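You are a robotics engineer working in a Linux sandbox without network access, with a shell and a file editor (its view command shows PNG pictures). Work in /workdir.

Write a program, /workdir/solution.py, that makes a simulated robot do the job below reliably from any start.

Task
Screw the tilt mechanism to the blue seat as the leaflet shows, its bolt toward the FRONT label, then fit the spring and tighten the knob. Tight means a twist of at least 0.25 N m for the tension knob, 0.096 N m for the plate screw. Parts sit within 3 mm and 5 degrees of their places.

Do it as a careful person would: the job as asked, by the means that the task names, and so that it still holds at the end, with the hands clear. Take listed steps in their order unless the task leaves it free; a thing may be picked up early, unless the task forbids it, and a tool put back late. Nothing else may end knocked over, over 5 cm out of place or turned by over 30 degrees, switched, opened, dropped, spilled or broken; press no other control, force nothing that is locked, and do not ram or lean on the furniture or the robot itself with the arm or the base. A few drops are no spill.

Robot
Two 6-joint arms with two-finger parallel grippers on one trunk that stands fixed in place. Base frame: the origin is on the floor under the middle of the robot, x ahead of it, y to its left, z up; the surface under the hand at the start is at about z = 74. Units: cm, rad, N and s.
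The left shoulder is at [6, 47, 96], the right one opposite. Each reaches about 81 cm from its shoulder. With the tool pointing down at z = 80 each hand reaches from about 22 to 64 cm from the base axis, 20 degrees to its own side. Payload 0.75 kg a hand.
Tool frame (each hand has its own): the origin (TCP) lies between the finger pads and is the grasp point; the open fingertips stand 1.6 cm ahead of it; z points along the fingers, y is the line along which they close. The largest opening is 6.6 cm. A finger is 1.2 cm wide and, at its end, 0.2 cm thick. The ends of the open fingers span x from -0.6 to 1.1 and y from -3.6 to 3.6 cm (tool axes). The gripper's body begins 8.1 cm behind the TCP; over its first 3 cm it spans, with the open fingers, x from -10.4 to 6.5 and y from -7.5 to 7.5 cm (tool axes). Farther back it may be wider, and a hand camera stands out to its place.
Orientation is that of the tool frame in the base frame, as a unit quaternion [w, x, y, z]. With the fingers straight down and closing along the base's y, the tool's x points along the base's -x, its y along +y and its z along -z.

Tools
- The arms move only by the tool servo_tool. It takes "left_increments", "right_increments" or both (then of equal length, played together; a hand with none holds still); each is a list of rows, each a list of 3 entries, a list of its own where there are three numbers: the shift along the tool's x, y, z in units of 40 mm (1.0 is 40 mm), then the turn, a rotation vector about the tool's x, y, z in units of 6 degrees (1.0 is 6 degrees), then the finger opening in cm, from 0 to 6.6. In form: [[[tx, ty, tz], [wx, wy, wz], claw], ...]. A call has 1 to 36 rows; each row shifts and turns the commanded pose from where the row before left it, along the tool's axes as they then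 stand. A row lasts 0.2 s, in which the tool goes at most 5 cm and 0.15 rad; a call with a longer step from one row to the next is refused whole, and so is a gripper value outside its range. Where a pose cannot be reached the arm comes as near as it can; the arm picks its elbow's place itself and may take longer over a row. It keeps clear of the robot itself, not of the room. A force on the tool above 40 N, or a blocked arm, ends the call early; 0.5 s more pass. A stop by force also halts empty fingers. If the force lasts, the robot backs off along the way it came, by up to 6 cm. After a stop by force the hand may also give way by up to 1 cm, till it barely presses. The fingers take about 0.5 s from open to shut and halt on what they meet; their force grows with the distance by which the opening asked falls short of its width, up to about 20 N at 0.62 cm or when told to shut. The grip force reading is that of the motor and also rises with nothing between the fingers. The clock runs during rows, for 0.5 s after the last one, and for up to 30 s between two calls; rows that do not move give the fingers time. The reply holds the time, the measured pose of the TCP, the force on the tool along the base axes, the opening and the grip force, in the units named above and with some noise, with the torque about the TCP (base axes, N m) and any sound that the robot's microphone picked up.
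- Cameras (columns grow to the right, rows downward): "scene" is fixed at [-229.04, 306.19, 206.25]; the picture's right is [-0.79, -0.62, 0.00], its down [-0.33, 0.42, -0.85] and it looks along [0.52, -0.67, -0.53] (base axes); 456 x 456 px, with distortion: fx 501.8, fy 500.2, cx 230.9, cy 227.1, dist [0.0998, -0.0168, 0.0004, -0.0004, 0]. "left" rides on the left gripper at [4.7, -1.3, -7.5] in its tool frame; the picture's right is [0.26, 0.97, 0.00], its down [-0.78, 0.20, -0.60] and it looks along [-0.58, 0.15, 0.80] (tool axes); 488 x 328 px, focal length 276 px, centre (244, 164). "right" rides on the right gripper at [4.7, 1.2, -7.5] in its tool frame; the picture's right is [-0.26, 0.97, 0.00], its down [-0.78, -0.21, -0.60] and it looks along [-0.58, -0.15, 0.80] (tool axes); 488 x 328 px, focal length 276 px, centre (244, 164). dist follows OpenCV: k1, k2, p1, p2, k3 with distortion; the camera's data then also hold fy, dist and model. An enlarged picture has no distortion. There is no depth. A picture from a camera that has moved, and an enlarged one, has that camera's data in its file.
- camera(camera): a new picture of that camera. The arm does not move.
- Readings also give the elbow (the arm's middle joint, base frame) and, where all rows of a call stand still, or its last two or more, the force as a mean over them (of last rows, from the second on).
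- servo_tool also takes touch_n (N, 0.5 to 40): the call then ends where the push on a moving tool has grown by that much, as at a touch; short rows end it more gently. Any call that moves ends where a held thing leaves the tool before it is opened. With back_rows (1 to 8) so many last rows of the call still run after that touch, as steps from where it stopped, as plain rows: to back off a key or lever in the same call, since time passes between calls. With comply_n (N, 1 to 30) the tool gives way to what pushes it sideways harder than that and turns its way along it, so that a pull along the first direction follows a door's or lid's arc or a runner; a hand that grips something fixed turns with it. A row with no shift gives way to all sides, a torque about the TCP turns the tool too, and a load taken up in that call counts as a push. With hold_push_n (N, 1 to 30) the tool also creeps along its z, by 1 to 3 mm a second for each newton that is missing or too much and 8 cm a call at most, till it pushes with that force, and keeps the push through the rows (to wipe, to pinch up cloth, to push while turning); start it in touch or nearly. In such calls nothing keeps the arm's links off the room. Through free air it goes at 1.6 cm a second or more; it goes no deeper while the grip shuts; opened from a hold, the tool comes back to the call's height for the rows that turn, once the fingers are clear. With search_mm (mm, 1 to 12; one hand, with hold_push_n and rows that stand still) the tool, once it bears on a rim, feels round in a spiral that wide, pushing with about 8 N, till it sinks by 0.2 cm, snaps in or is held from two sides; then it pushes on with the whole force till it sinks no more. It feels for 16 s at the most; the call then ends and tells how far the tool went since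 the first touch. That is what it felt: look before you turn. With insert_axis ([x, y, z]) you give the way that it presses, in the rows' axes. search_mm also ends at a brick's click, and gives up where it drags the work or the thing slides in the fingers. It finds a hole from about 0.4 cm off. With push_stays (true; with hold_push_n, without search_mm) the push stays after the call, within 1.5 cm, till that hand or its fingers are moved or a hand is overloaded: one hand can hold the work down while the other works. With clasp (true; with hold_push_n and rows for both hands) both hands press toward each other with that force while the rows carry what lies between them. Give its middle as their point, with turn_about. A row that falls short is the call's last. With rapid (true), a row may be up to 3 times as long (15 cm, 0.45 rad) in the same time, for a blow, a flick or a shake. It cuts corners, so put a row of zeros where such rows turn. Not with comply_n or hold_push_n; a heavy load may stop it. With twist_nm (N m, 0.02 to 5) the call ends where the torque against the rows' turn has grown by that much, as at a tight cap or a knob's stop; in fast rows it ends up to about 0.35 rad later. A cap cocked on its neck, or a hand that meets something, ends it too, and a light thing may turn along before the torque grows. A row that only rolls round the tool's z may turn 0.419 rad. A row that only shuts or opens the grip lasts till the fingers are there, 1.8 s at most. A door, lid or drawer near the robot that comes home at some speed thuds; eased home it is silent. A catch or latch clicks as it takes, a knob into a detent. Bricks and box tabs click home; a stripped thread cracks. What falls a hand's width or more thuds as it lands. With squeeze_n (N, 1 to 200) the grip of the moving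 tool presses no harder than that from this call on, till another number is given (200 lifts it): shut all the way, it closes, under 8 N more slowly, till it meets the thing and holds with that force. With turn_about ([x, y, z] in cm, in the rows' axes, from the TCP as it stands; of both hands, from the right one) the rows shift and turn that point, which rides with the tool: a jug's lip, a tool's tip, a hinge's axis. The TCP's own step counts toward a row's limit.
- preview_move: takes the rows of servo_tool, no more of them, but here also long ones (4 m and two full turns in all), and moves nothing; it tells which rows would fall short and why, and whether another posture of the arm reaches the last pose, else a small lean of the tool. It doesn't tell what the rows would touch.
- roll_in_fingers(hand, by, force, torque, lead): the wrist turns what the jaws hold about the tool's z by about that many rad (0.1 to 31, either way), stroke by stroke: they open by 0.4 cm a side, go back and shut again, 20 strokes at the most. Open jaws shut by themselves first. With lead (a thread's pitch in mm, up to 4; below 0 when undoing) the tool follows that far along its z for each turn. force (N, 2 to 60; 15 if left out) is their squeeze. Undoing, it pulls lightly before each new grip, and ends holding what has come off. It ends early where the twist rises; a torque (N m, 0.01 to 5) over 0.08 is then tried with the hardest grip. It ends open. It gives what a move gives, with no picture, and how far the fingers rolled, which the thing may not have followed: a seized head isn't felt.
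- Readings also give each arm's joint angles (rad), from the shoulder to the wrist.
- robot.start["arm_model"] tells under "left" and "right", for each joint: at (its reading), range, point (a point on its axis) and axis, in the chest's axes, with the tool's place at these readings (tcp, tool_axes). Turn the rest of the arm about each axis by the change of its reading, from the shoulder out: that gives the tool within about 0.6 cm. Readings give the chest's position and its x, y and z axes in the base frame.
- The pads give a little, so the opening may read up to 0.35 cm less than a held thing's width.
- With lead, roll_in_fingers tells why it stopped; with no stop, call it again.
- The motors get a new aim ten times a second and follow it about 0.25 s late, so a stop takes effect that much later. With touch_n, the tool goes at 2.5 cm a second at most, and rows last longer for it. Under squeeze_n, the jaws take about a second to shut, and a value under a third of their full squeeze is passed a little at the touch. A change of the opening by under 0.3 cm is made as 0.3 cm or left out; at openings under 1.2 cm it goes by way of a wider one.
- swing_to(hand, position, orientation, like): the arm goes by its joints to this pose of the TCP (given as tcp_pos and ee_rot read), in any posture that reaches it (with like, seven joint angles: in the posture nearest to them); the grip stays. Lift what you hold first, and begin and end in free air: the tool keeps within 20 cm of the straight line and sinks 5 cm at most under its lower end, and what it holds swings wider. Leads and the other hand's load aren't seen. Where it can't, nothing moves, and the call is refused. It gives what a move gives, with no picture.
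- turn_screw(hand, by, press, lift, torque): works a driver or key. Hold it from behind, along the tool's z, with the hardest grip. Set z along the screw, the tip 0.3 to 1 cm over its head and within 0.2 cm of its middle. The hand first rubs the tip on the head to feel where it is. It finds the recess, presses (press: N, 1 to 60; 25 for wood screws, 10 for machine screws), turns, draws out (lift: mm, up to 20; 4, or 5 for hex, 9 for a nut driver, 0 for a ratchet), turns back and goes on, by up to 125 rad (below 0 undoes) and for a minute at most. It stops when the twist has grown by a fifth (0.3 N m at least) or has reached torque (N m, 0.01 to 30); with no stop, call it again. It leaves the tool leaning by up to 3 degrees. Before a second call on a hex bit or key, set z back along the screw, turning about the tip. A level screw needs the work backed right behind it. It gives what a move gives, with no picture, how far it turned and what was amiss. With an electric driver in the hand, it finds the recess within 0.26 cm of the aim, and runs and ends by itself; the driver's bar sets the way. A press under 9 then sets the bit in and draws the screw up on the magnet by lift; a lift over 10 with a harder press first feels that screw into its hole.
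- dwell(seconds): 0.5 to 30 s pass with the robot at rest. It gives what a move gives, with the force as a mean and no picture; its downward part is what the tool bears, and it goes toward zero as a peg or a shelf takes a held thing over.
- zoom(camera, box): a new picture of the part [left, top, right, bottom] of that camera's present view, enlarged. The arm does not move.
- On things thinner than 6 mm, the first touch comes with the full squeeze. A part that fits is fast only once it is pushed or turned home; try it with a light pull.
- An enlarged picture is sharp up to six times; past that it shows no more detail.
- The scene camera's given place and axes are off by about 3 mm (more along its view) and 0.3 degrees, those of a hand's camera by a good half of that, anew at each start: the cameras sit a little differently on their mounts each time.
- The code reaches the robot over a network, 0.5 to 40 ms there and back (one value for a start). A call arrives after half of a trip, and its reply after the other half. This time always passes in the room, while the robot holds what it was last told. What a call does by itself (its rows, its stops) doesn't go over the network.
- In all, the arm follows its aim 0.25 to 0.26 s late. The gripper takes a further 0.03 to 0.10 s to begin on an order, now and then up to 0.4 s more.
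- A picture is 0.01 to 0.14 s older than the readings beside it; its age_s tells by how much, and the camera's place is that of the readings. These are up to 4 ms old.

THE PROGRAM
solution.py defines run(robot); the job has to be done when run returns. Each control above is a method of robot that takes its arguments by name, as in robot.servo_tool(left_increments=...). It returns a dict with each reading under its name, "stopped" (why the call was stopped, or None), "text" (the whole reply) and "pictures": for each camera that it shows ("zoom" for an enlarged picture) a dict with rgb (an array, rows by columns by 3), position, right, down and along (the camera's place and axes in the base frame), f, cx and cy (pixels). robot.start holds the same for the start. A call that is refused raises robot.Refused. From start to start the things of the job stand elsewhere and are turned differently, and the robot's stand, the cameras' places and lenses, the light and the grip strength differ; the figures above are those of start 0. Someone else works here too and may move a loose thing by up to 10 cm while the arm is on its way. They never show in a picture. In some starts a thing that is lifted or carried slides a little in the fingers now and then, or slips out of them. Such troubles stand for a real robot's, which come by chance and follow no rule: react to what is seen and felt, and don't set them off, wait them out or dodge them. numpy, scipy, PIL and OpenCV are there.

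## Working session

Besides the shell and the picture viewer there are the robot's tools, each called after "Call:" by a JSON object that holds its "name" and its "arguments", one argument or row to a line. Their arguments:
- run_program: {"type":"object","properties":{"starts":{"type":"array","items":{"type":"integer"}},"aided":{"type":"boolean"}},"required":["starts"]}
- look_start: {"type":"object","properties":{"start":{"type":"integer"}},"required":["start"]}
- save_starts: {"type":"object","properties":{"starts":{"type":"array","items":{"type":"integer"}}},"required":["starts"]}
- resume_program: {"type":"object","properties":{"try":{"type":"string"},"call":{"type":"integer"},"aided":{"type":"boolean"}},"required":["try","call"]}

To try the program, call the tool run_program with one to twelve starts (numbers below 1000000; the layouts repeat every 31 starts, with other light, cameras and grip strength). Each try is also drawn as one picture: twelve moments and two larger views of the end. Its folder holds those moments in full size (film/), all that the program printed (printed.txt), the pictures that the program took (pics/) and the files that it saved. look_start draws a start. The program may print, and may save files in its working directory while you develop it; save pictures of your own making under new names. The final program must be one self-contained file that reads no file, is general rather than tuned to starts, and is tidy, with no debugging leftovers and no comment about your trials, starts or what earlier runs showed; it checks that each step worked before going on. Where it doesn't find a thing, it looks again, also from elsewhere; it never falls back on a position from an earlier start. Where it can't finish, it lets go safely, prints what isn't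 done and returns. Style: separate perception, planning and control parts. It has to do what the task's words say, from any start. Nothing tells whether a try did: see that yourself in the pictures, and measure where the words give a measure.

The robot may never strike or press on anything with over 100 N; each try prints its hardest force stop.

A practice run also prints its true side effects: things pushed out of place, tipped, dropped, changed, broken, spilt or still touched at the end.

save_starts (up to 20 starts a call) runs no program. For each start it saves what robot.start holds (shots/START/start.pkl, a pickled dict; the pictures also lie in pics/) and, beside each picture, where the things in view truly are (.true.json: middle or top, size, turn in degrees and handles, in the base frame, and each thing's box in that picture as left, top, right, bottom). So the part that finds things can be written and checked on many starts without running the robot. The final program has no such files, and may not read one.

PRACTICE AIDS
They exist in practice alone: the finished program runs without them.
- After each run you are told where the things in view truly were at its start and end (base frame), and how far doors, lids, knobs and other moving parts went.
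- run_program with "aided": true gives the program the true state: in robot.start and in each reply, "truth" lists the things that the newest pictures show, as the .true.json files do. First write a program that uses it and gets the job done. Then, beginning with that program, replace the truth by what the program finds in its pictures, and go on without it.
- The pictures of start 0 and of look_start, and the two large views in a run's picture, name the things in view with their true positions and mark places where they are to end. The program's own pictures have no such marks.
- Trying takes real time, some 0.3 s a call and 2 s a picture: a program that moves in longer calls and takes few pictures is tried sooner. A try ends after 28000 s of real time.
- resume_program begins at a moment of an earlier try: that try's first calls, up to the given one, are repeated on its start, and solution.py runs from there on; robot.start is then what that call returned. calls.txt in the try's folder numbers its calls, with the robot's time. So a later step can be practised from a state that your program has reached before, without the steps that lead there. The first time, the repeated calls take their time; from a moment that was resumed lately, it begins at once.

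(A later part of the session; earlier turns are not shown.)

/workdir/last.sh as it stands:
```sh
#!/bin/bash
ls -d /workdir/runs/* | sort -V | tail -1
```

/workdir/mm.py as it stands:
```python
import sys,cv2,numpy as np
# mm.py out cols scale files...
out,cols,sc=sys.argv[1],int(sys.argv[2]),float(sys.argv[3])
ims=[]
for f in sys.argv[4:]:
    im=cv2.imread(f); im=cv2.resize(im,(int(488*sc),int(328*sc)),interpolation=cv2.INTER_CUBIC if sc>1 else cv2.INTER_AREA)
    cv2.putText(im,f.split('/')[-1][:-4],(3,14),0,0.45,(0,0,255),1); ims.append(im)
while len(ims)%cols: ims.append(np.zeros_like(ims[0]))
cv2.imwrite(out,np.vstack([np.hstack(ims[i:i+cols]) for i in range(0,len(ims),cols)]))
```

Call:
{"name": "resume_program", "arguments": {
  "try": "runs/040_start8",
  "call": 207,
  "aided": true
}}

```text
start 8: the program ran to its end; ended at 260 s after 62 calls; force stops 0; side effects: ty drivers power is still touched; picture: runs/041_start8/film.png
truly, at the start (base frame, cm): blue typist seat middle [41.3, -1.5, 76.9], turned -93.0 degrees; tilt mechanism middle [46.1, 38.0, 78.9], turned -72.0 degrees; tension spring middle [37.7, -23.9, 76.0], turned -92.0 degrees; tension knob middle [37.1, -34.1, 76.4], turned 41.0 degrees; electric cross screwdriver middle [46.6, -41.3, 89.9], turned -93.0 degrees; way bar (green end pushed in: it drives in; red: o middle [46.1, -41.2, 84.8], slid to 0.5 (shut -0.5, open 0.5); cross screwdriver middle [47.0, -32.9, 84.1], turned -93.0 degrees; tool block middle [46.9, -37.0, 77.5], turned -93.0 degrees; screw block middle [26.6, -33.6, 75.0], turned -78.0 degrees; leaflet middle [77.0, 3.8, 87.3], turned -94.0 degrees
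truly, at the end (base frame, cm): blue typist seat middle [41.3, -1.5, 76.9], turned -93.0 degrees; tilt mechanism middle [46.7, -1.9, 84.7], turned -93.0 degrees; tension spring middle [37.7, -23.9, 76.0], turned -92.0 degrees; tension knob middle [37.1, -34.1, 76.4], turned 41.0 degrees; plate screw middle [33.2, -11.6, 79.5], turned 164.0 degrees; plate screw middle [26.3, -31.9, 76.2], turned -78.0 degrees; electric cross screwdriver middle [33.3, -11.9, 97.0], turned -35.0 degrees; way bar (green end pushed in: it drives in; red: o middle [33.1, -12.1, 91.9], slid to 0.5 (shut -0.5, open 0.5); electric cross screwdriver shaft middle [33.5, -11.6, 86.6], turned to -2327.0 degrees (shut 0.0, open 360.0); cross screwdriver middle [46.9, -32.5, 84.1], turned -57.0 degrees; screw block middle [26.6, -33.6, 75.0], turned -78.0 degrees; tool block middle [46.6, -37.0, 77.5], turned -93.0 degrees
truly, parts that move: way bar (green end pushed in: it drives in; red: o slides from -5 (shut) to 5 (open) mm: 5 at the start, 5 to 5 on the way, 5 at the end; electric cross screwdriver shaft turns from 0 (shut) to 360 (open) degrees: 0.3 at the start, -2327.1 to 0.3 on the way, -2327 at the end
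] F [-1.17, -0.99, 0.4] T [-0.19, 0.17, 0.0] gap 4.16  
#21 t232.3 dz -0.15 tip [ 33.6  -11.42  81.06] F [-1.11, -0.65, 1.35] T [-0.3, 0.23, -0.01] gap 4.16  
       seated [([33.2, -11.6, 80.1], 0, -110.0)] [([46.7, -1.9, 84.7], -93.0)] [([33.3, -11.7, 85.8], 0.3)]
#24 t234.1 press tip [ 33.58 -11.42  81.03] F [0.75, 1.08, 1.34] T [0.26, -0.13, -0.02] gap 4.16  
#26 t235.8 press tip [ 33.6  -11.43  81.  ] F [0.67, 1.19, 2.9] T [0.21, -0.09, 0.02] gap 4.16  
        [([33.2, -11.6, 80.1], 0, 84.0)] [([46.7, -1.9, 84.7], -93.0)] [([33.3, -11.7, 85.8], -170.4)]
#29 t237.6 press tip [ 33.58 -11.43  80.91] F [0.71, 1.9, 5.04] T [0.19, -0.13, -0.03] gap 4.16  
#31 t239.3 press tip [ 33.61 -11.36  80.8 ] F [-0.29, 0.45, 8.04] T [0.07, -0.16, 0.0] gap 4.16  
        [([33.2, -11.6, 79.8], 0, 48.0)] [([46.7, -1.9, 84.7], -93.0)] [([33.2, -11.7, 85.5], -939.2)]
#34 t241.1 press tip [ 33.61 -11.42  80.7 ] F [0.97, 1.57, 5.42] T [0.19, -0.17, 0.04] gap 4.16  
#36 t242.8 press tip [ 33.61 -11.43  80.56] F [0.16, 0.54, 6.9] T [0.14, -0.13, -0.02] gap 4.16  
        [([33.2, -11.6, 79.6], 0, 5.0)] [([46.7, -1.9, 84.7], -93.0)] [([33.2, -11.7, 85.3], -1715.0)]
#39 t244.6 press tip [ 33.61 -11.41  80.45] F [-0.17, 0.71, 7.32] T [0.03, -0.06, 0.06] gap 4.16  
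#41 t246.3 press tip [ 33.59 -11.47  80.37] F [-0.22, 0.54, 7.48] T [0.33, -0.31, 0.3] gap 4.16  ['heard: click']
        [([33.2, -11.6, 79.5], 0, 164.0)] [([46.7, -1.9, 84.7], -93.0)] [([33.2, -11.7, 85.1], -2327.1)]
#44 t248.1 press tip [ 33.57 -11.47  80.35] F [-0.9, -0.16, 7.85] T [0.01, -0.07, 0.29] gap 4.16  
#46 t249.8 press tip [ 33.57 -11.46  80.34] F [-0.51, -0.55, 8.46] T [-0.06, -0.07, 0.26] gap 4.16  
        [([33.2, -11.6, 79.5], 0, 164.0)] [([46.7, -1.9, 84.7], -93.0)] [([33.2, -11.7, 85.1], -2327.1)]
#49 t251.5 press tip [ 33.59 -11.44  80.36] F [0.37, 0.4, 7.36] T [0.11, -0.16, 0.25] gap 4.16  
#51 t253.3 press tip [ 33.58 -11.44  80.35] F [-0.64, 0.07, 8.12] T [0.05, -0.05, 0.24] gap 4.16  
        [([33.2, -11.6, 79.5], 0, 164.0)] [([46.7, -1.9, 84.7], -93.0)] [([33.2, -11.7, 85.1], -2327.1)]
#54 t255.0 press tip [ 33.58 -11.44  80.35] F [-0.6, -0.06, 8.29] T [0.05, -0.01, 0.25] gap 4.16  
#56 t256.8 press tip [ 33.59 -11.44  80.35] F [-0.58, 0.04, 8.51] T [0.05, -0.05, 0.24] gap 4.16  
        [([33.2, -11.6, 79.5], 0, 164.0)] [([46.7, -1.9, 84.7], -93.0)] [([33.2, -11.7, 85.1], -2327.0)]
       done [([33.2, -11.6, 79.5], 0, 164.0)] [([46.7, -1.9, 84.7], -93.0)] [([33.5, -11.6, 86.6], -2327.0)]
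```

```bash
cd /workdir; head -9 $(./last.sh)/printed.txt; rm m1.png; tail -1 $(./last.sh)/calls.txt; python mm.py m1.png 5 0.6 $(ls $(./last.sh)/pics/*.png | tail -10)
```

```text
       hover [([33.2, -11.6, 80.1], 0, -111.0)] [([46.7, -1.9, 84.7], -93.0)] [([33.3, -11.8, 86.2], 0.3)]
#17 t228.8 dz 0.15 tip [ 33.62 -11.56  81.18] F [-0.58, -0.47, -0.59] T [-0.1, 0.04, -0.03] gap 4.16  
#19 t230.6 dz 0.00 tip [ 33.61 -11.46  81.1 ] F [-1.17, -0.99, 0.4] T [-0.19, 0.17, 0.0] gap 4.16  
#21 t232.3 dz -0.15 tip [ 33.6  -11.42  81.06] F [-1.11, -0.65, 1.35] T [-0.3, 0.23, -0.01] gap 4.16  
       seated [([33.2, -11.6, 80.1], 0, -110.0)] [([46.7, -1.9, 84.7], -93.0)] [([33.3, -11.7, 85.8], 0.3)]
#24 t234.1 press tip [ 33.58 -11.42  81.03] F [0.75, 1.08, 1.34] T [0.26, -0.13, -0.02] gap 4.16  
#26 t235.8 press tip [ 33.6  -11.43  81.  ] F [0.67, 1.19, 2.9] T [0.21, -0.09, 0.02] gap 4.16  
        [([33.2, -11.6, 80.1], 0, 84.0)] [([46.7, -1.9, 84.7], -93.0)] [([33.3, -11.7, 85.8], -170.4)]
#29 t237.6 press tip [ 33.58 -11.43  80.91] F [0.71, 1.9, 5.04] T [0.19, -0.13, -0.03] gap 4.16  
269 259.9 s zoom
```

View /workdir/m1.png

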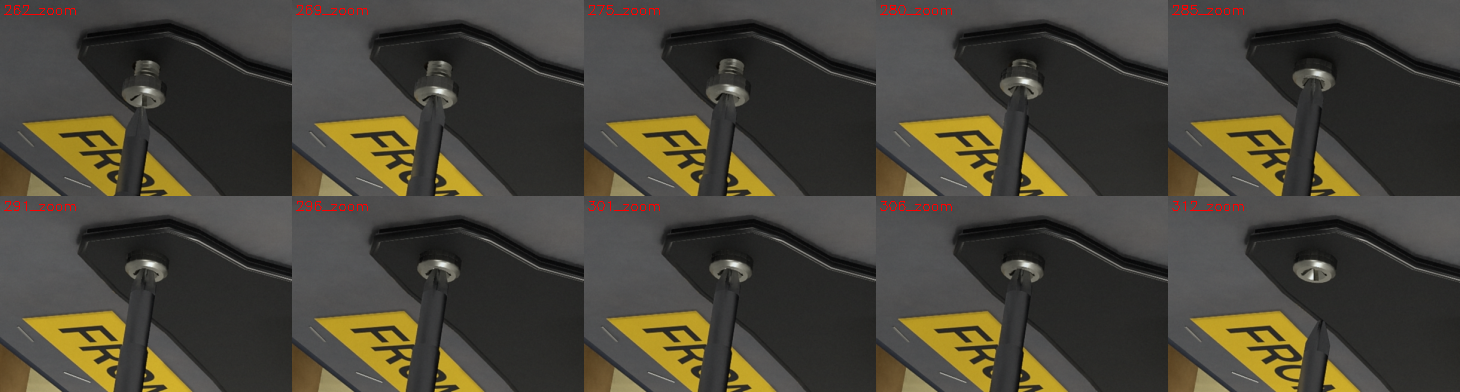

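```bash
cd /workdir; ls; ls src dev runs | head -150; wc -l src/* dev/*.py | tail -60
```

```text
dev
last.sh
lg.py
m1.png
m2.png
mk.sh
mm.py
mont.py
o.txt
pics
runs
shots
solution.py
src
start0
t1.py
t10.py
t2.py
t3.py
t4.py
t5.py
t6.py
t7.py
t8.py
t9.py
tab.py
tab2.py
dev:
an.py
e1.py
e10.py
e11.py
e12.py
e13.py
e14.py
e15.py
e16.py
e17.py
e18.py
e19.py
e2.py
e20.py
e21.py
e22.py
e23.py
e24.py
e3.py
e4.py
e5.py
e6.py
e7.py
e8.py
e9.py
fine.py
kin.py
off.py
plot.py
rec.py
xlib.py

runs:
002_start1
004_start0
005_start0
006_start4
006_start8
007_start4
008_start4
009_start4
010_start4
011_start4
012_start4
013_start4
014_start4
014_start8
015_start4
015_start8
016_start8
017_start8
018_start8
019_start8
020_start8
021_start8
022_start8
023_start8
024_start8
025_start8
026_start8
027_start8
028_start8
029_start8
030_start8
031_start8
032_start8
033_start8
034_start8
035_start8
036_start8
037_start8
038_start8
039_start8
040_start8
041_start8

src:
10_geometry.py
50_control.py
  196 src/10_geometry.py
  142 src/50_control.py
   41 dev/an.py
   19 dev/e1.py
   17 dev/e10.py
   19 dev/e11.py
   20 dev/e12.py
   22 dev/e13.py
   18 dev/e14.py
   27 dev/e15.py
   25 dev/e16.py
   22 dev/e17.py
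   10 dev/e18.py
   18 dev/e19.py
   27 dev/e2.py
   17 dev/e20.py
   19 dev/e21.py
   20 dev/e22.py
   29 dev/e23.py
   22 dev/e24.py
   29 dev/e3.py
   25 dev/e4.py
   24 dev/e5.py
   23 dev/e6.py
   19 dev/e7.py
   32 dev/e8.py
   21 dev/e9.py
   32 dev/fine.py
   45 dev/kin.py
   29 dev/off.py
   18 dev/plot.py
   59 dev/rec.py
   54 dev/xlib.py
 1140 total
```

```bash
cd /workdir; cat src/10_geometry.py src/50_control.py
```

```text
import math

import cv2
import numpy as np
from scipy.optimize import least_squares
from scipy.spatial.transform import Rotation

# ======================================================================================
# Geometry and arm kinematics (cm, rad)
# ======================================================================================

UP = np.array([0.0, 0.0, 1.0])
DOWN = np.diag([-1.0, 1.0, -1.0])
deg = math.radians


class Failure(Exception):
    """A step could not be done."""


def rot_x(a):
    c, s = math.cos(a), math.sin(a)
    return np.array([[1.0, 0, 0], [0, c, -s], [0, s, c]])


def rot_y(a):
    c, s = math.cos(a), math.sin(a)
    return np.array([[c, 0, s], [0, 1.0, 0], [-s, 0, c]])


def rot_z(a):
    c, s = math.cos(a), math.sin(a)
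    return np.array([[c, -s, 0], [s, c, 0], [0, 0, 1.0]])


def exp_rot(v):
    return cv2.Rodrigues(np.asarray(v, float).reshape(3, 1))[0]


def log_rot(R):
    return Rotation.from_matrix(R).as_rotvec()


def nearest_rotation(M):
    u, _, vt = np.linalg.svd(M)
    return u @ vt


def unit(v):
    return np.asarray(v, float) / np.linalg.norm(v)


def norm(v):
    return float(np.linalg.norm(v))


def wrap(a, period=2 * math.pi):
    return (a + period / 2) % period - period / 2


def turn_between(a, b):
    """The shortest rotation that takes direction a to direction b."""
    a, b = unit(a), unit(b)
    axis = np.cross(a, b)
    return exp_rot(axis / max(norm(axis), 1e-12) * math.atan2(norm(axis), a @ b))


class Pose:
    """A rigid placement: x -> R x + p."""

    def __init__(self, p=(0.0, 0.0, 0.0), R=None):
        self.p = np.array(p, float)
        self.R = np.eye(3) if R is None else np.array(R, float)

    def __call__(self, points):
        return np.asarray(points, float) @ self.R.T + self.p

    def __matmul__(self, other):
        return Pose(self(other.p), self.R @ other.R)

    def inverse(self):
        return Pose(-self.R.T @ self.p, self.R.T)

    def shifted(self, offset):
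        return Pose(self.p + np.asarray(offset, float), self.R)

    def nudged(self, v):
        """Shifted by v[:3] and turned about its own origin by the rotation vector v[3:]."""
        return Pose(self.p + v[:3], exp_rot(v[3:6]) @ self.R)

    def turned_about(self, point, R):
        return Pose(point + R @ (self.p - point), R @ self.R)

    def toward(self, other, share):
        return self.nudged(np.r_[other.p - self.p, log_rot(other.R @ self.R.T)] * share)

    @property
    def yaw(self):
        return math.atan2(self.R[1, 0], self.R[0, 0])


def leaning(azimuth, lean, roll=0.0):
    """A tool orientation: leaned from straight down toward an azimuth, then rolled about its z."""
    return rot_z(azimuth) @ rot_y(-lean) @ DOWN @ rot_z(roll)


class Arm:
    """One arm. Joint vectors are motor readings; the calibration maps them to true poses."""

    LOW = np.array([-3.054, -1.815, 0.035, -3.054, -1.833, -3.054])
    HIGH = np.array([3.054, 1.222, 3.107, 3.054, 2.199, 3.054])
    # Spread of the calibration: joint zeros, shift and tilt of the base, shift and turn of the camera.
    SPREAD = np.array([0.015, 0.01, 0.01, 0.03, 0.03, 0.05] + [0.08] * 3 + [0.005] * 2 + [0.2] * 3 + [0.003] * 3)

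    def __init__(self, name, start):
        model = start["arm_model"][name]
        points = np.array(model["point"])
        self.name = name
        self.side = 1.0 if name == "right" else -1.0
        self.shoulder = np.round(points[1] + start["chest position"], 1)
        self.upper = np.array([5.96, 0.0, 30.0])
        self.fore = 30.0
        self.hand = 19.97
        s = self.side
        self.nominal_mount = Pose([4.714, 1.25 * s, -7.51], nearest_rotation(
            [[-0.2563 * s, -0.7760, -0.5764], [0.9666, -0.2057 * s, -0.1529 * s], [0.0, -0.5963, 0.8028]]))
        self.calibrate(np.zeros(len(self.SPREAD)))

    def calibrate(self, values):
        self.values = np.array(values)
        self.zero = self.values[:6]
        tilt = exp_rot([values[9], values[10], 0.0])
        self.base = Pose(self.shoulder + values[6:9] - tilt @ self.shoulder, tilt)
        self.mount = self.nominal_mount.nudged(self.values[11:17])

    def chain(self, q):
        """Nominal tool pose, a point on each joint's axis, and the axes."""
        s = self.side
        R1 = rot_z(s * q[0])
        R2 = R1 @ rot_y(q[1])
        R3 = R2 @ rot_y(q[2])
        R4 = R3 @ rot_z(s * q[3])
        R5 = R4 @ rot_y(q[4])
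        R6 = R5 @ rot_z(s * q[5])
        elbow = self.shoulder + R2 @ self.upper
        wrist = elbow + R3[:, 2] * self.fore
        points = np.array([self.shoulder, self.shoulder, elbow, wrist, wrist, wrist])
        axes = np.array([s * UP, R1[:, 1], R1[:, 1], s * R3[:, 2], R4[:, 1], s * R5[:, 2]])
        return Pose(wrist + R6[:, 2] * self.hand, R6), points, axes

    def tool(self, q):
        return self.base @ self.chain(q + self.zero)[0]

    def camera(self, q):
        return self.tool(q) @ self.mount

    def jacobian(self, q, point=(0.0, 0.0, 0.0)):
        pose, points, axes = self.chain(q)
        return np.vstack([np.cross(axes, pose(point) - points).T, axes.T])

    def joints_of(self, reply):
        """The joint readings, sharpened by the finer reading of the tool's pose."""
        q = np.delete(np.array(reply[self.name + "_joint angles"], float), 2)
        w, x, y, z = reply[self.name + "_ee_rot"]
        pose, J = self.chain(q)[0], self.jacobian(q)
        turn = log_rot(Rotation.from_quat([x, y, z, w]).as_matrix() @ pose.R.T)
        A = np.vstack([J[:3] / 0.012, J[3:] / 0.0008, np.eye(6) / 0.0006])
        b = np.r_[(reply[self.name + "_tcp_pos"] - pose.p) / 0.012, turn / 0.0008, np.zeros(6)]
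        return q + np.linalg.lstsq(A, b, rcond=None)[0]

    def postures(self, pose, margin=0.05):
        """The elbow-up joint vectors that put the tool at a true pose."""
        pose = self.base.inverse() @ pose
        d = pose.p - pose.R[:, 2] * self.hand - self.shoulder
        length, offset = norm(self.upper), math.atan2(self.upper[0], self.upper[2])
        c = (d @ d - length ** 2 - self.fore ** 2) / (2 * length * self.fore)
        if abs(c) >= 1:
            return []
        bend, pan = math.acos(c), math.atan2(d[1], d[0])
        lift = (math.atan2(math.hypot(d[0], d[1]), d[2]) - offset
                - math.atan2(self.fore * math.sin(bend), length + self.fore * c))
        M = (rot_z(pan) @ rot_y(lift + bend + offset)).T @ pose.R
        found = []
        for k in (1.0, -1.0):
            q = np.array([self.side * pan, lift, bend + offset,
                          self.side * math.atan2(k * M[1, 2], k * M[0, 2]),
                          k * math.acos(min(1.0, max(-1.0, M[2, 2]))),
                          self.side * math.atan2(k * M[2, 1], -k * M[2, 0])])
            if (q > self.LOW + margin).all() and (q < self.HIGH - margin).all():
                found.append(q - self.zero)
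        return found

    def solve(self, pose, near, margin=0.05):
        """The posture for a pose that lies nearest to another one, or None."""
        return min(self.postures(pose, margin), key=lambda q: norm(q - near), default=None)

# ======================================================================================
# Control
# ======================================================================================

class Link:
    """The connection to the robot; keeps the newest readings."""

    def __init__(self, robot):
        self.robot = robot
        self.reading = robot.start

    def call(self, tool, **arguments):
        reply = getattr(self.robot, tool)(**arguments)
        if "left_tcp_pos" in reply:
            self.reading = reply
        return reply


class Hand:
    """Moves one arm along joint paths, making up for the friction of its joints."""

    SLACK = np.array([0.002, 0.013, 0.005, 0.003, 0.003, 0.002])   # half the joints' dead band
    OPEN = 6.6

    def __init__(self, link, name):
        self.link = link
        self.name = name
        self.arm = Arm(name, link.robot.start)
        self.opening = self.gap
        self.lead = np.zeros(6)

    @property
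    def q(self):
        return self.arm.joints_of(self.link.reading)

    @property
    def pose(self):
        return self.arm.tool(self.q)

    @property
    def gap(self):
        return self.link.reading[self.name + "_finger_gap"]

    @property
    def force(self):
        return np.array(self.link.reading[self.name + "_force"])

    def rows_for(self, path, rest=0):
        """Servo rows that lead through the joint vectors of a path, the first being the present one."""
        commands = [path[0] + self.lead]
        for before, after in zip(path, path[1:]):
            self.lead = np.clip(self.lead + 12 * (after - before), -self.SLACK, self.SLACK)
            commands.append(after + self.lead)
        poses = [self.arm.chain(q)[0] for q in commands]
        rows = []
        for a, b in zip(poses, poses[1:]):
            parts = max(1, math.ceil(norm(b.p - a.p) / 4.8), math.ceil(norm(log_rot(a.R.T @ b.R)) / 0.145))
            for i in range(parts):
                step = a.toward(b, i / parts).inverse() @ a.toward(b, (i + 1) / parts)
                rows.append([(step.p / 4).tolist(), (log_rot(step.R) / deg(6)).tolist(), self.opening])
        return rows + [[[0, 0, 0], [0, 0, 0], self.opening]] * rest

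    def play(self, rows, **options):
        for i in range(0, len(rows), 36):
            reply = self.link.call("servo_tool", **{self.name + "_increments": rows[i:i + 36]}, **options)
            if reply["stopped"]:
                break
        return reply

    def follow(self, path, rest=0, **options):
        return self.play(self.rows_for(path, rest), **options)

    def line_path(self, goal, step=2.0, start=None):
        """Joint vectors along a straight line to a true pose; None if a part of it is out of reach."""
        path = [self.q if start is None else start]
        begin = self.arm.tool(path[0])
        count = max(1, math.ceil(max(norm(goal.p - begin.p), 25 * norm(log_rot(goal.R @ begin.R.T))) / step))
        for i in range(1, count + 1):
            q = self.arm.solve(begin.toward(goal, i / count), path[-1], 0.0)
            if q is None or np.abs(q - path[-1]).max() > 1.0:
                return None
            path.append(q)
        return path

    def line(self, goal, step=2.0, rest=0, **options):
        path = self.line_path(goal, step)
        if path is None:
            raise Failure(f"the {self.name} hand cannot reach {goal.p.round(1)} in a straight line")
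        return self.follow(path, rest, **options)

    def joint_path(self, corners, step=3.5):
        """Joint vectors along straight joint-space legs, easing in and out."""
        fine = [corners[0]]
        for a, b in zip(corners, corners[1:]):
            fine += list(np.linspace(a, b, 2 + int(np.abs(b - a).max() / 0.05))[1:])
        poses = [self.arm.chain(q)[0] for q in fine]
        length = np.cumsum([0.0] + [max(norm(b.p - a.p), 28 * norm(log_rot(a.R.T @ b.R)), 14 * np.abs(v - u).max())
                                    for a, b, u, v in zip(poses, poses[1:], fine, fine[1:])])
        count = math.ceil(length[-1] / step) + 2
        pace = np.minimum(1.0, np.minimum(np.arange(count) + 0.5, count - 0.5 - np.arange(count)) / 2)
        marks = np.r_[0.0, np.cumsum(pace)] / pace.sum() * length[-1]
        return list(np.array([np.interp(marks, length, column) for column in np.array(fine).T]).T)

    def settle(self, goal, point=(0.0, 0.0, 0.0), within=0.06, weights=(1.0, 1.0, 1.0), turn=0.01, tries=10):
        """Creeps until a point of the tool lies where the goal pose has it. Returns the miss."""
        lever = within / turn
        for attempt in range(tries + 1):
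            q = self.q
            pose = self.arm.tool(q)
            shift, twist = (goal(point) - pose(point)) * weights, log_rot(goal.R @ pose.R.T)
            if attempt == tries or (norm(shift) < within and norm(twist) < turn):
                return norm(shift)
            J = self.arm.jacobian(q, point) * np.r_[weights, [lever] * 3][:, None]
            error = np.r_[shift, twist * lever]
            change = self._cheapest_change(J, error, within)
            lead = np.where(np.abs(change) > 1e-5, np.sign(change) * self.SLACK, self.lead)
            command, self.lead = q + self.lead, lead
            a, b = self.arm.chain(command)[0], self.arm.chain(q + 0.9 * change + lead)[0]
            step = a.inverse() @ b
            parts = 1 + int(max(norm(step.p) / 1.5, norm(log_rot(step.R)) / 0.06))
            self.play([[(step.p / 4 / parts).tolist(), (log_rot(step.R) / deg(6) / parts).tolist(), self.opening]] * parts
                      + [[[0, 0, 0], [0, 0, 0], self.opening]])

    def _cheapest_change(self, J, error, within):
        """A joint change that removes an error, leaving out joints that would have to reverse for little."""
        best = None
        for mask in range(64):
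            used = np.array([(mask >> j) & 1 for j in range(6)], bool)
            A = J * used
            change = np.linalg.solve(A.T @ A + np.eye(6) * 4.0, A.T @ error)
            reverses = used & (change * self.lead <= 0)
            doubt = np.linalg.norm(J, axis=0) * (0.0007 * used + 0.15 * self.SLACK * reverses)
            cost = norm(error - A @ change) ** 2 + doubt @ doubt + (norm(error) < within) * 0
            if used.any() and (best is None or cost < best[0]):
                best = cost, change
        return best[1]

    def grip(self, opening, rest=3, **options):
        self.opening = opening
        self.play([[[0, 0, 0], [0, 0, 0], opening]] * rest, **options)
        return self.gap
```

```bash
cd /workdir; cat dev/rec.py dev/fine.py mk.sh dev/e24.py dev/off.py
```

```text
import pickle
np.set_printoptions(precision=3, suppress=True, linewidth=170)
class Rec:
    """dev only: records all calls"""
    def __init__(s, robot):
        s._r = robot; s.start = robot.start; s.Refused = robot.Refused; s.log = [('start', {}, robot.start)]
    def __getattr__(s, name):
        def f(**kw):
            o = getattr(s._r, name)(**kw); s.log.append((name, kw, o)); return o
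        return f
    def save(s): pickle.dump(s.log, open('log.pkl', 'wb'))
CAL = {4: dict(left=np.r_[np.radians([0.862,-0.005,-0.557,-2.523,-0.416,-1.077]),0,0,0,np.radians([0.149,0.322]),0.069,0.054,0.067,0,0,0],
               right=np.r_[np.radians([0.546,0.281,-0.192,-1.389,-0.994,-0.122]),0,0,0,np.radians([0.04,-0.211]),0.134,0.135,0.04,0,0,0])}
def notes(o): return [l for l in o['text'].split('\n') if not any(l.startswith(k) for k in ('t:','left_','right_','chest','head pan','left joints','right joints'))]
def say(rb,H,tag=''):
    o=H.link.reading; P=H.pose
    print('#%d'%(len(rb.log)-1),tag,H.name,P.p.round(2),'z',P.R[:,2].round(3),'F',o[H.name+'_force'],o.get(H.name+'_mean force',''),'T',o[H.name+'_torque'],'gap',H.gap,o[H.name+'_gripper_force'],o['stopped'] or '',notes(o) or '')
def jgo(H,pose,step=3.5,rest=1):
    q=H.arm.solve(pose,H.q); assert q is not None, pose.p
    return H.follow(H.joint_path([H.q,q],step),rest)
def viewpose(H,target,R,dist):
    m=H.arm.mount; return Pose(np.array(target,float)-R@m.R[:,2]*dist-R@m.p,R)
def zoomat(H,P,z):
    c=H.arm.camera(H.q).inverse()(P); u=c[:2]/c[2]*275.5+[244,164]; w,h=488/z,328/z
    l=min(max(u[0]-w/2,0),488-w); t=min(max(u[1]-h/2,0),328-h)
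    return H.link.call('zoom',camera=H.name,box=[float(l),float(t),float(l+w),float(t+h)])
def truth(o,name): return [t for t in o['truth'] if t['name']==name]
CAL[4]={'left': [0.01401, -0.00215, -0.00964, -0.04375, -0.00688, -0.02042, -0.00768, -0.11561, -0.05139, 0.00386, 0.00635, 0.0669, 0.04458, 0.06517, -0.00172, 0.00097, 1e-05], 'right': [0.00781, 0.00171, -0.00201, -0.02454, -0.01719, -0.00305, -0.00291, 0.1145, -0.04471, -0.00158, -0.00147, 0.16434, 0.15966, 0.01816, -0.00291, -0.00055, -0.00013]}
CAL[8]={'left': [-0.00342, 0.00643, 0.00664, -0.00038, -0.01755, 0.06659, -0.00189, 0.03259, 0.06862, -0.0007, -0.0085, -0.04134, -0.15075, 0.11043, -0.00192, 0.0006, -7e-05], 'right': [-0.00108, 0.00014, 0.00035, 0.01371, -0.02479, 0.0022, -0.00523, -0.03483, -0.03796, 0.00101, -0.00035, 0.22588, 0.05596, -0.46636, 0.00058, 0.00087, 1e-05]}
def setup(robot,s=4):
    rb=Rec(robot); link=Link(rb); L,R=Hand(link,'left'),Hand(link,'right')
    L.arm.calibrate(CAL[s]['left']); R.arm.calibrate(CAL[s]['right'])
    return rb,link,L,R
def tr(o,*names):
    for t in o.get('truth',[]):
        if any(n in t['name'] for n in names): print('   ',{k:v for k,v in t.items() if k not in('box','size')})
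def which(robot):
    s=truth(robot.start,'blue typist seat')[0]['centre']
    return 4 if abs(s[0]-45.4)<0.2 else 8
def mech_true(o):
    t=truth(o,'tilt mechanism')[0]; R=rot_z(deg(t['yaw'])); c=np.array(t['centre'])
    return Pose(c-R@[0,5.3,4.9]+[0.3,0,0],R)
def seat_true(o):
    s=truth(o,'blue typist seat')[0]
    return Pose([s['centre'][0]+0.3,s['centre'][1],79.8],rot_z(deg(s['yaw'])))
def notes(o): return [l[:150] for l in o['text'].split('\n') if not any(l.startswith(k) for k in ('t:','left_','right_','chest','head pan','left joints','right joints','stops so far','stopped in'))]
def tr(o,*names):
    for t in o.get('truth',[]):
        if any(n in t['name'] for n in names): print('     ',t['name'][:22],t['centre'],'yaw',t.get('yaw'),'tilt',t.get('tilt'),t.get('now',''))
def tipgo(H,tip,P,az,lean=60):
    R=leaning(deg(az),deg(lean)); return Pose(np.array(P)-R@tip,R)
def sayt(rb,H,tip,tag=''):
    o=H.link.reading; P=H.pose
    print('#%d'%(len(rb.log)-1),'t%.1f'%o['t'],tag,'tip',P(tip).round(2),'F',o.get(H.name+'_mean force',o[H.name+'_force']),'T',o[H.name+'_torque'],'gap',H.gap,o['stopped'] or '',notes(o) or '')
STIFF=np.array([70,270,200,55,150,30.])*100
def strain(H,point,F): return H.arm.jacobian(H.q,point)[:3].T@np.array(F,float)/STIFF
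def push(H,point,f,n=3,rest=3):
    q=H.q; s=strain(H,point,[0,0,-f]); return H.follow([q+s*i/n for i in range(n+1)],rest)
def fz(H): return H.link.reading.get(H.name+'_mean force',H.link.reading[H.name+'_force'])[2]
BAND0=np.array([0.0033,0.008,0.006,0.005,0.0035,0.002])
def aim(H,qc):
    P=H.arm.chain(qc)[0]; H.command=np.array(qc)
    return H.link.call('swing_to',hand=H.name,position=P.p.tolist(),orientation=np.roll(Rotation.from_matrix(P.R).as_quat(),1).tolist(),like=np.insert(qc,2,0).tolist())
def approach(H,goal,point,way=-UP,within=0.04,tries=8,back=1.0):
    qg=H.arm.solve(goal,H.q,0); d=np.linalg.solve(H.arm.jacobian(qg),np.r_[way,0,0,0]); s=np.sign(d)
    b=s*np.maximum(np.abs(d)*back,0.012)
    if not hasattr(H,'centre'): H.centre=np.zeros(6); H.band=BAND0.copy()
    fw,bw=[],[]
    for k in range(tries):
        aim(H,qg-b+H.centre-s*H.band)
        if k: bw.append(H.command-H.q)
        aim(H,qg+H.centre+s*H.band); fw.append(H.command-H.q)
        f=np.mean(fw,0)
        if bw: H.band=(np.clip(s*(f-np.mean(bw,0))/2,0.001,0.03)*len(bw)+BAND0*0.5)/(len(bw)+0.5)
        H.centre=f-s*H.band
        e=H.pose(point)-goal(point); lat=e-way*(e@way)
        if VERB: print('   try',k,(e*10).round(2),(H.centre*1e3).round(1),(H.band*1e3).round(1))
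        if k and norm(lat)<within and abs(e@way)<0.15: break
def step(H,goal,point=(0,0,0),F=(0,0,0),way=None):
    q=H.q; qg=H.arm.solve(goal,q,0)
    d=(qg-q)/0.003 if way is None else np.linalg.solve(H.arm.jacobian(qg),np.r_[way,0,0,0])/0.004
    return aim(H,qg+H.centre+H.band*np.clip(d,-1,1)+strain(H,point,F))
def still(H,s=0.5): return H.link.call('dwell',seconds=s)
def go(H,pose,n=2):
    q=H.arm.solve(pose,H.q); assert q is not None,pose.p
    off=getattr(H,'centre',np.zeros(6))
    for k in range(n):
        aim(H,q+off)
        if k<n-1: off=off+(q-H.q)
def quiet(*a,**k): pass
VERB=False
#!/bin/bash
cd /workdir; cat src/10_geometry.py src/50_control.py dev/rec.py "$@" > solution.py
def run(robot):
    rb,link,L,R=setup(robot,8); R.opening=0
    try:
        tip=np.array([14.864,0.044,8.732])
        R.centre=np.array([0,-9,-9,3,-8,0])*1e-3; R.band=BAND0
        def look(tag):
            o=zoomat(L,[33.7,-11.5,81],6); t=[t for t in o['truth'] if 'plate screw' in t['name'] and t['centre'][1]>-20]
            print('      ',tag,[(x['centre'],x['tilt'],x['yaw']) for x in t],[(x['centre'],x['yaw']) for x in truth(o,'tilt mechanism')],[(x['centre'],x['now']) for x in o['truth'] if 'shaft' in x['name']])
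        R0=R.pose.R; S=np.array([33.59,-11.53,81.1]); G=lambda dz: Pose(S+[0,0,dz]-R0@tip,R0)
        approach(R,G(1.5),tip,tries=3); approach(R,G(0.35),tip); look('hover')
        for dz in (0.15,0,-0.15):
            step(R,G(dz),tip,way=-UP); still(R); sayt(rb,R,tip,'dz %.2f'%dz)
        look('seated')
        for k in range(14):
            z=R.pose(tip)[2]-S[2]
            step(R,G(z-0.05),tip,[0,0,-min(2+2*k,7)],way=-UP); still(R,0.5); sayt(rb,R,tip,'press')
            if k%2==1: look('')
        z=R.pose(tip)[2]-S[2]
        for dz in (0,0.2,0.5,1.5): step(R,G(z+dz),tip,way=UP)
        look('done')
    finally:
        rb.save()
exec(open('/workdir/src/10_geometry.py').read()); exec(open('/workdir/dev/rec.py').read())
class View_:
    pass
def views(run,cal):
    L=pickle.load(open(run+'/log.pkl','rb')); st=L[0][2]
    A={h:Arm(h,st) for h in ('left','right')}
    for h in A: A[h].calibrate(cal[h])
    last=st; out={}
    for i,(n,kw,o) in enumerate(L):
        if 'left_tcp_pos' in o: last=o
        if n in('camera','zoom') and kw['camera']!='scene':
            h=kw['camera']; pic=list(o['pictures'].values())[0]; v=View_(); v.rgb=pic['rgb']; v.f=pic['f']; v.c=np.array([pic['cx'],pic['cy']])
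            v.q=A[h].joints_of(last); v.pose=A[h].camera(v.q); v.tool=A[h].tool(v.q); v.h=h; out[i]=v; v.pic=pic
    return out,L
def proj(v,P):
    X=v.pose.inverse()(P); return X[...,:2]/X[...,2:]*v.f+v.c
def ray(v,uv):
    return unit(v.pose.R@np.r_[(np.array(uv)-v.c)/v.f,1])
def onz(v,uv,z):
    d=ray(v,uv); return v.pose.p+d*(z-v.pose.p[2])/d[2]
def tri(obs):
    A=np.zeros((3,3)); b=np.zeros(3)
    for v,uv in obs:
        d=ray(v,uv); M=np.eye(3)-np.outer(d,d); A+=M; b+=M@v.pose.p
    P=np.linalg.solve(A,b); return P,[round(norm(proj(v,P)-uv),1) for v,uv in obs]
def ortho(v,F,z,xr,yr,s=30):
    xs=np.arange(xr[0],xr[1],1/s); ys=np.arange(yr[1],yr[0],-1/s); X,Y=np.meshgrid(xs,ys)
    uv=proj(v,F(np.dstack([X,Y,np.full_like(X,z)])))-0.5
    return cv2.remap(v.rgb[...,::-1].copy(),uv[...,0].astype('f4'),uv[...,1].astype('f4'),cv2.INTER_CUBIC)
```

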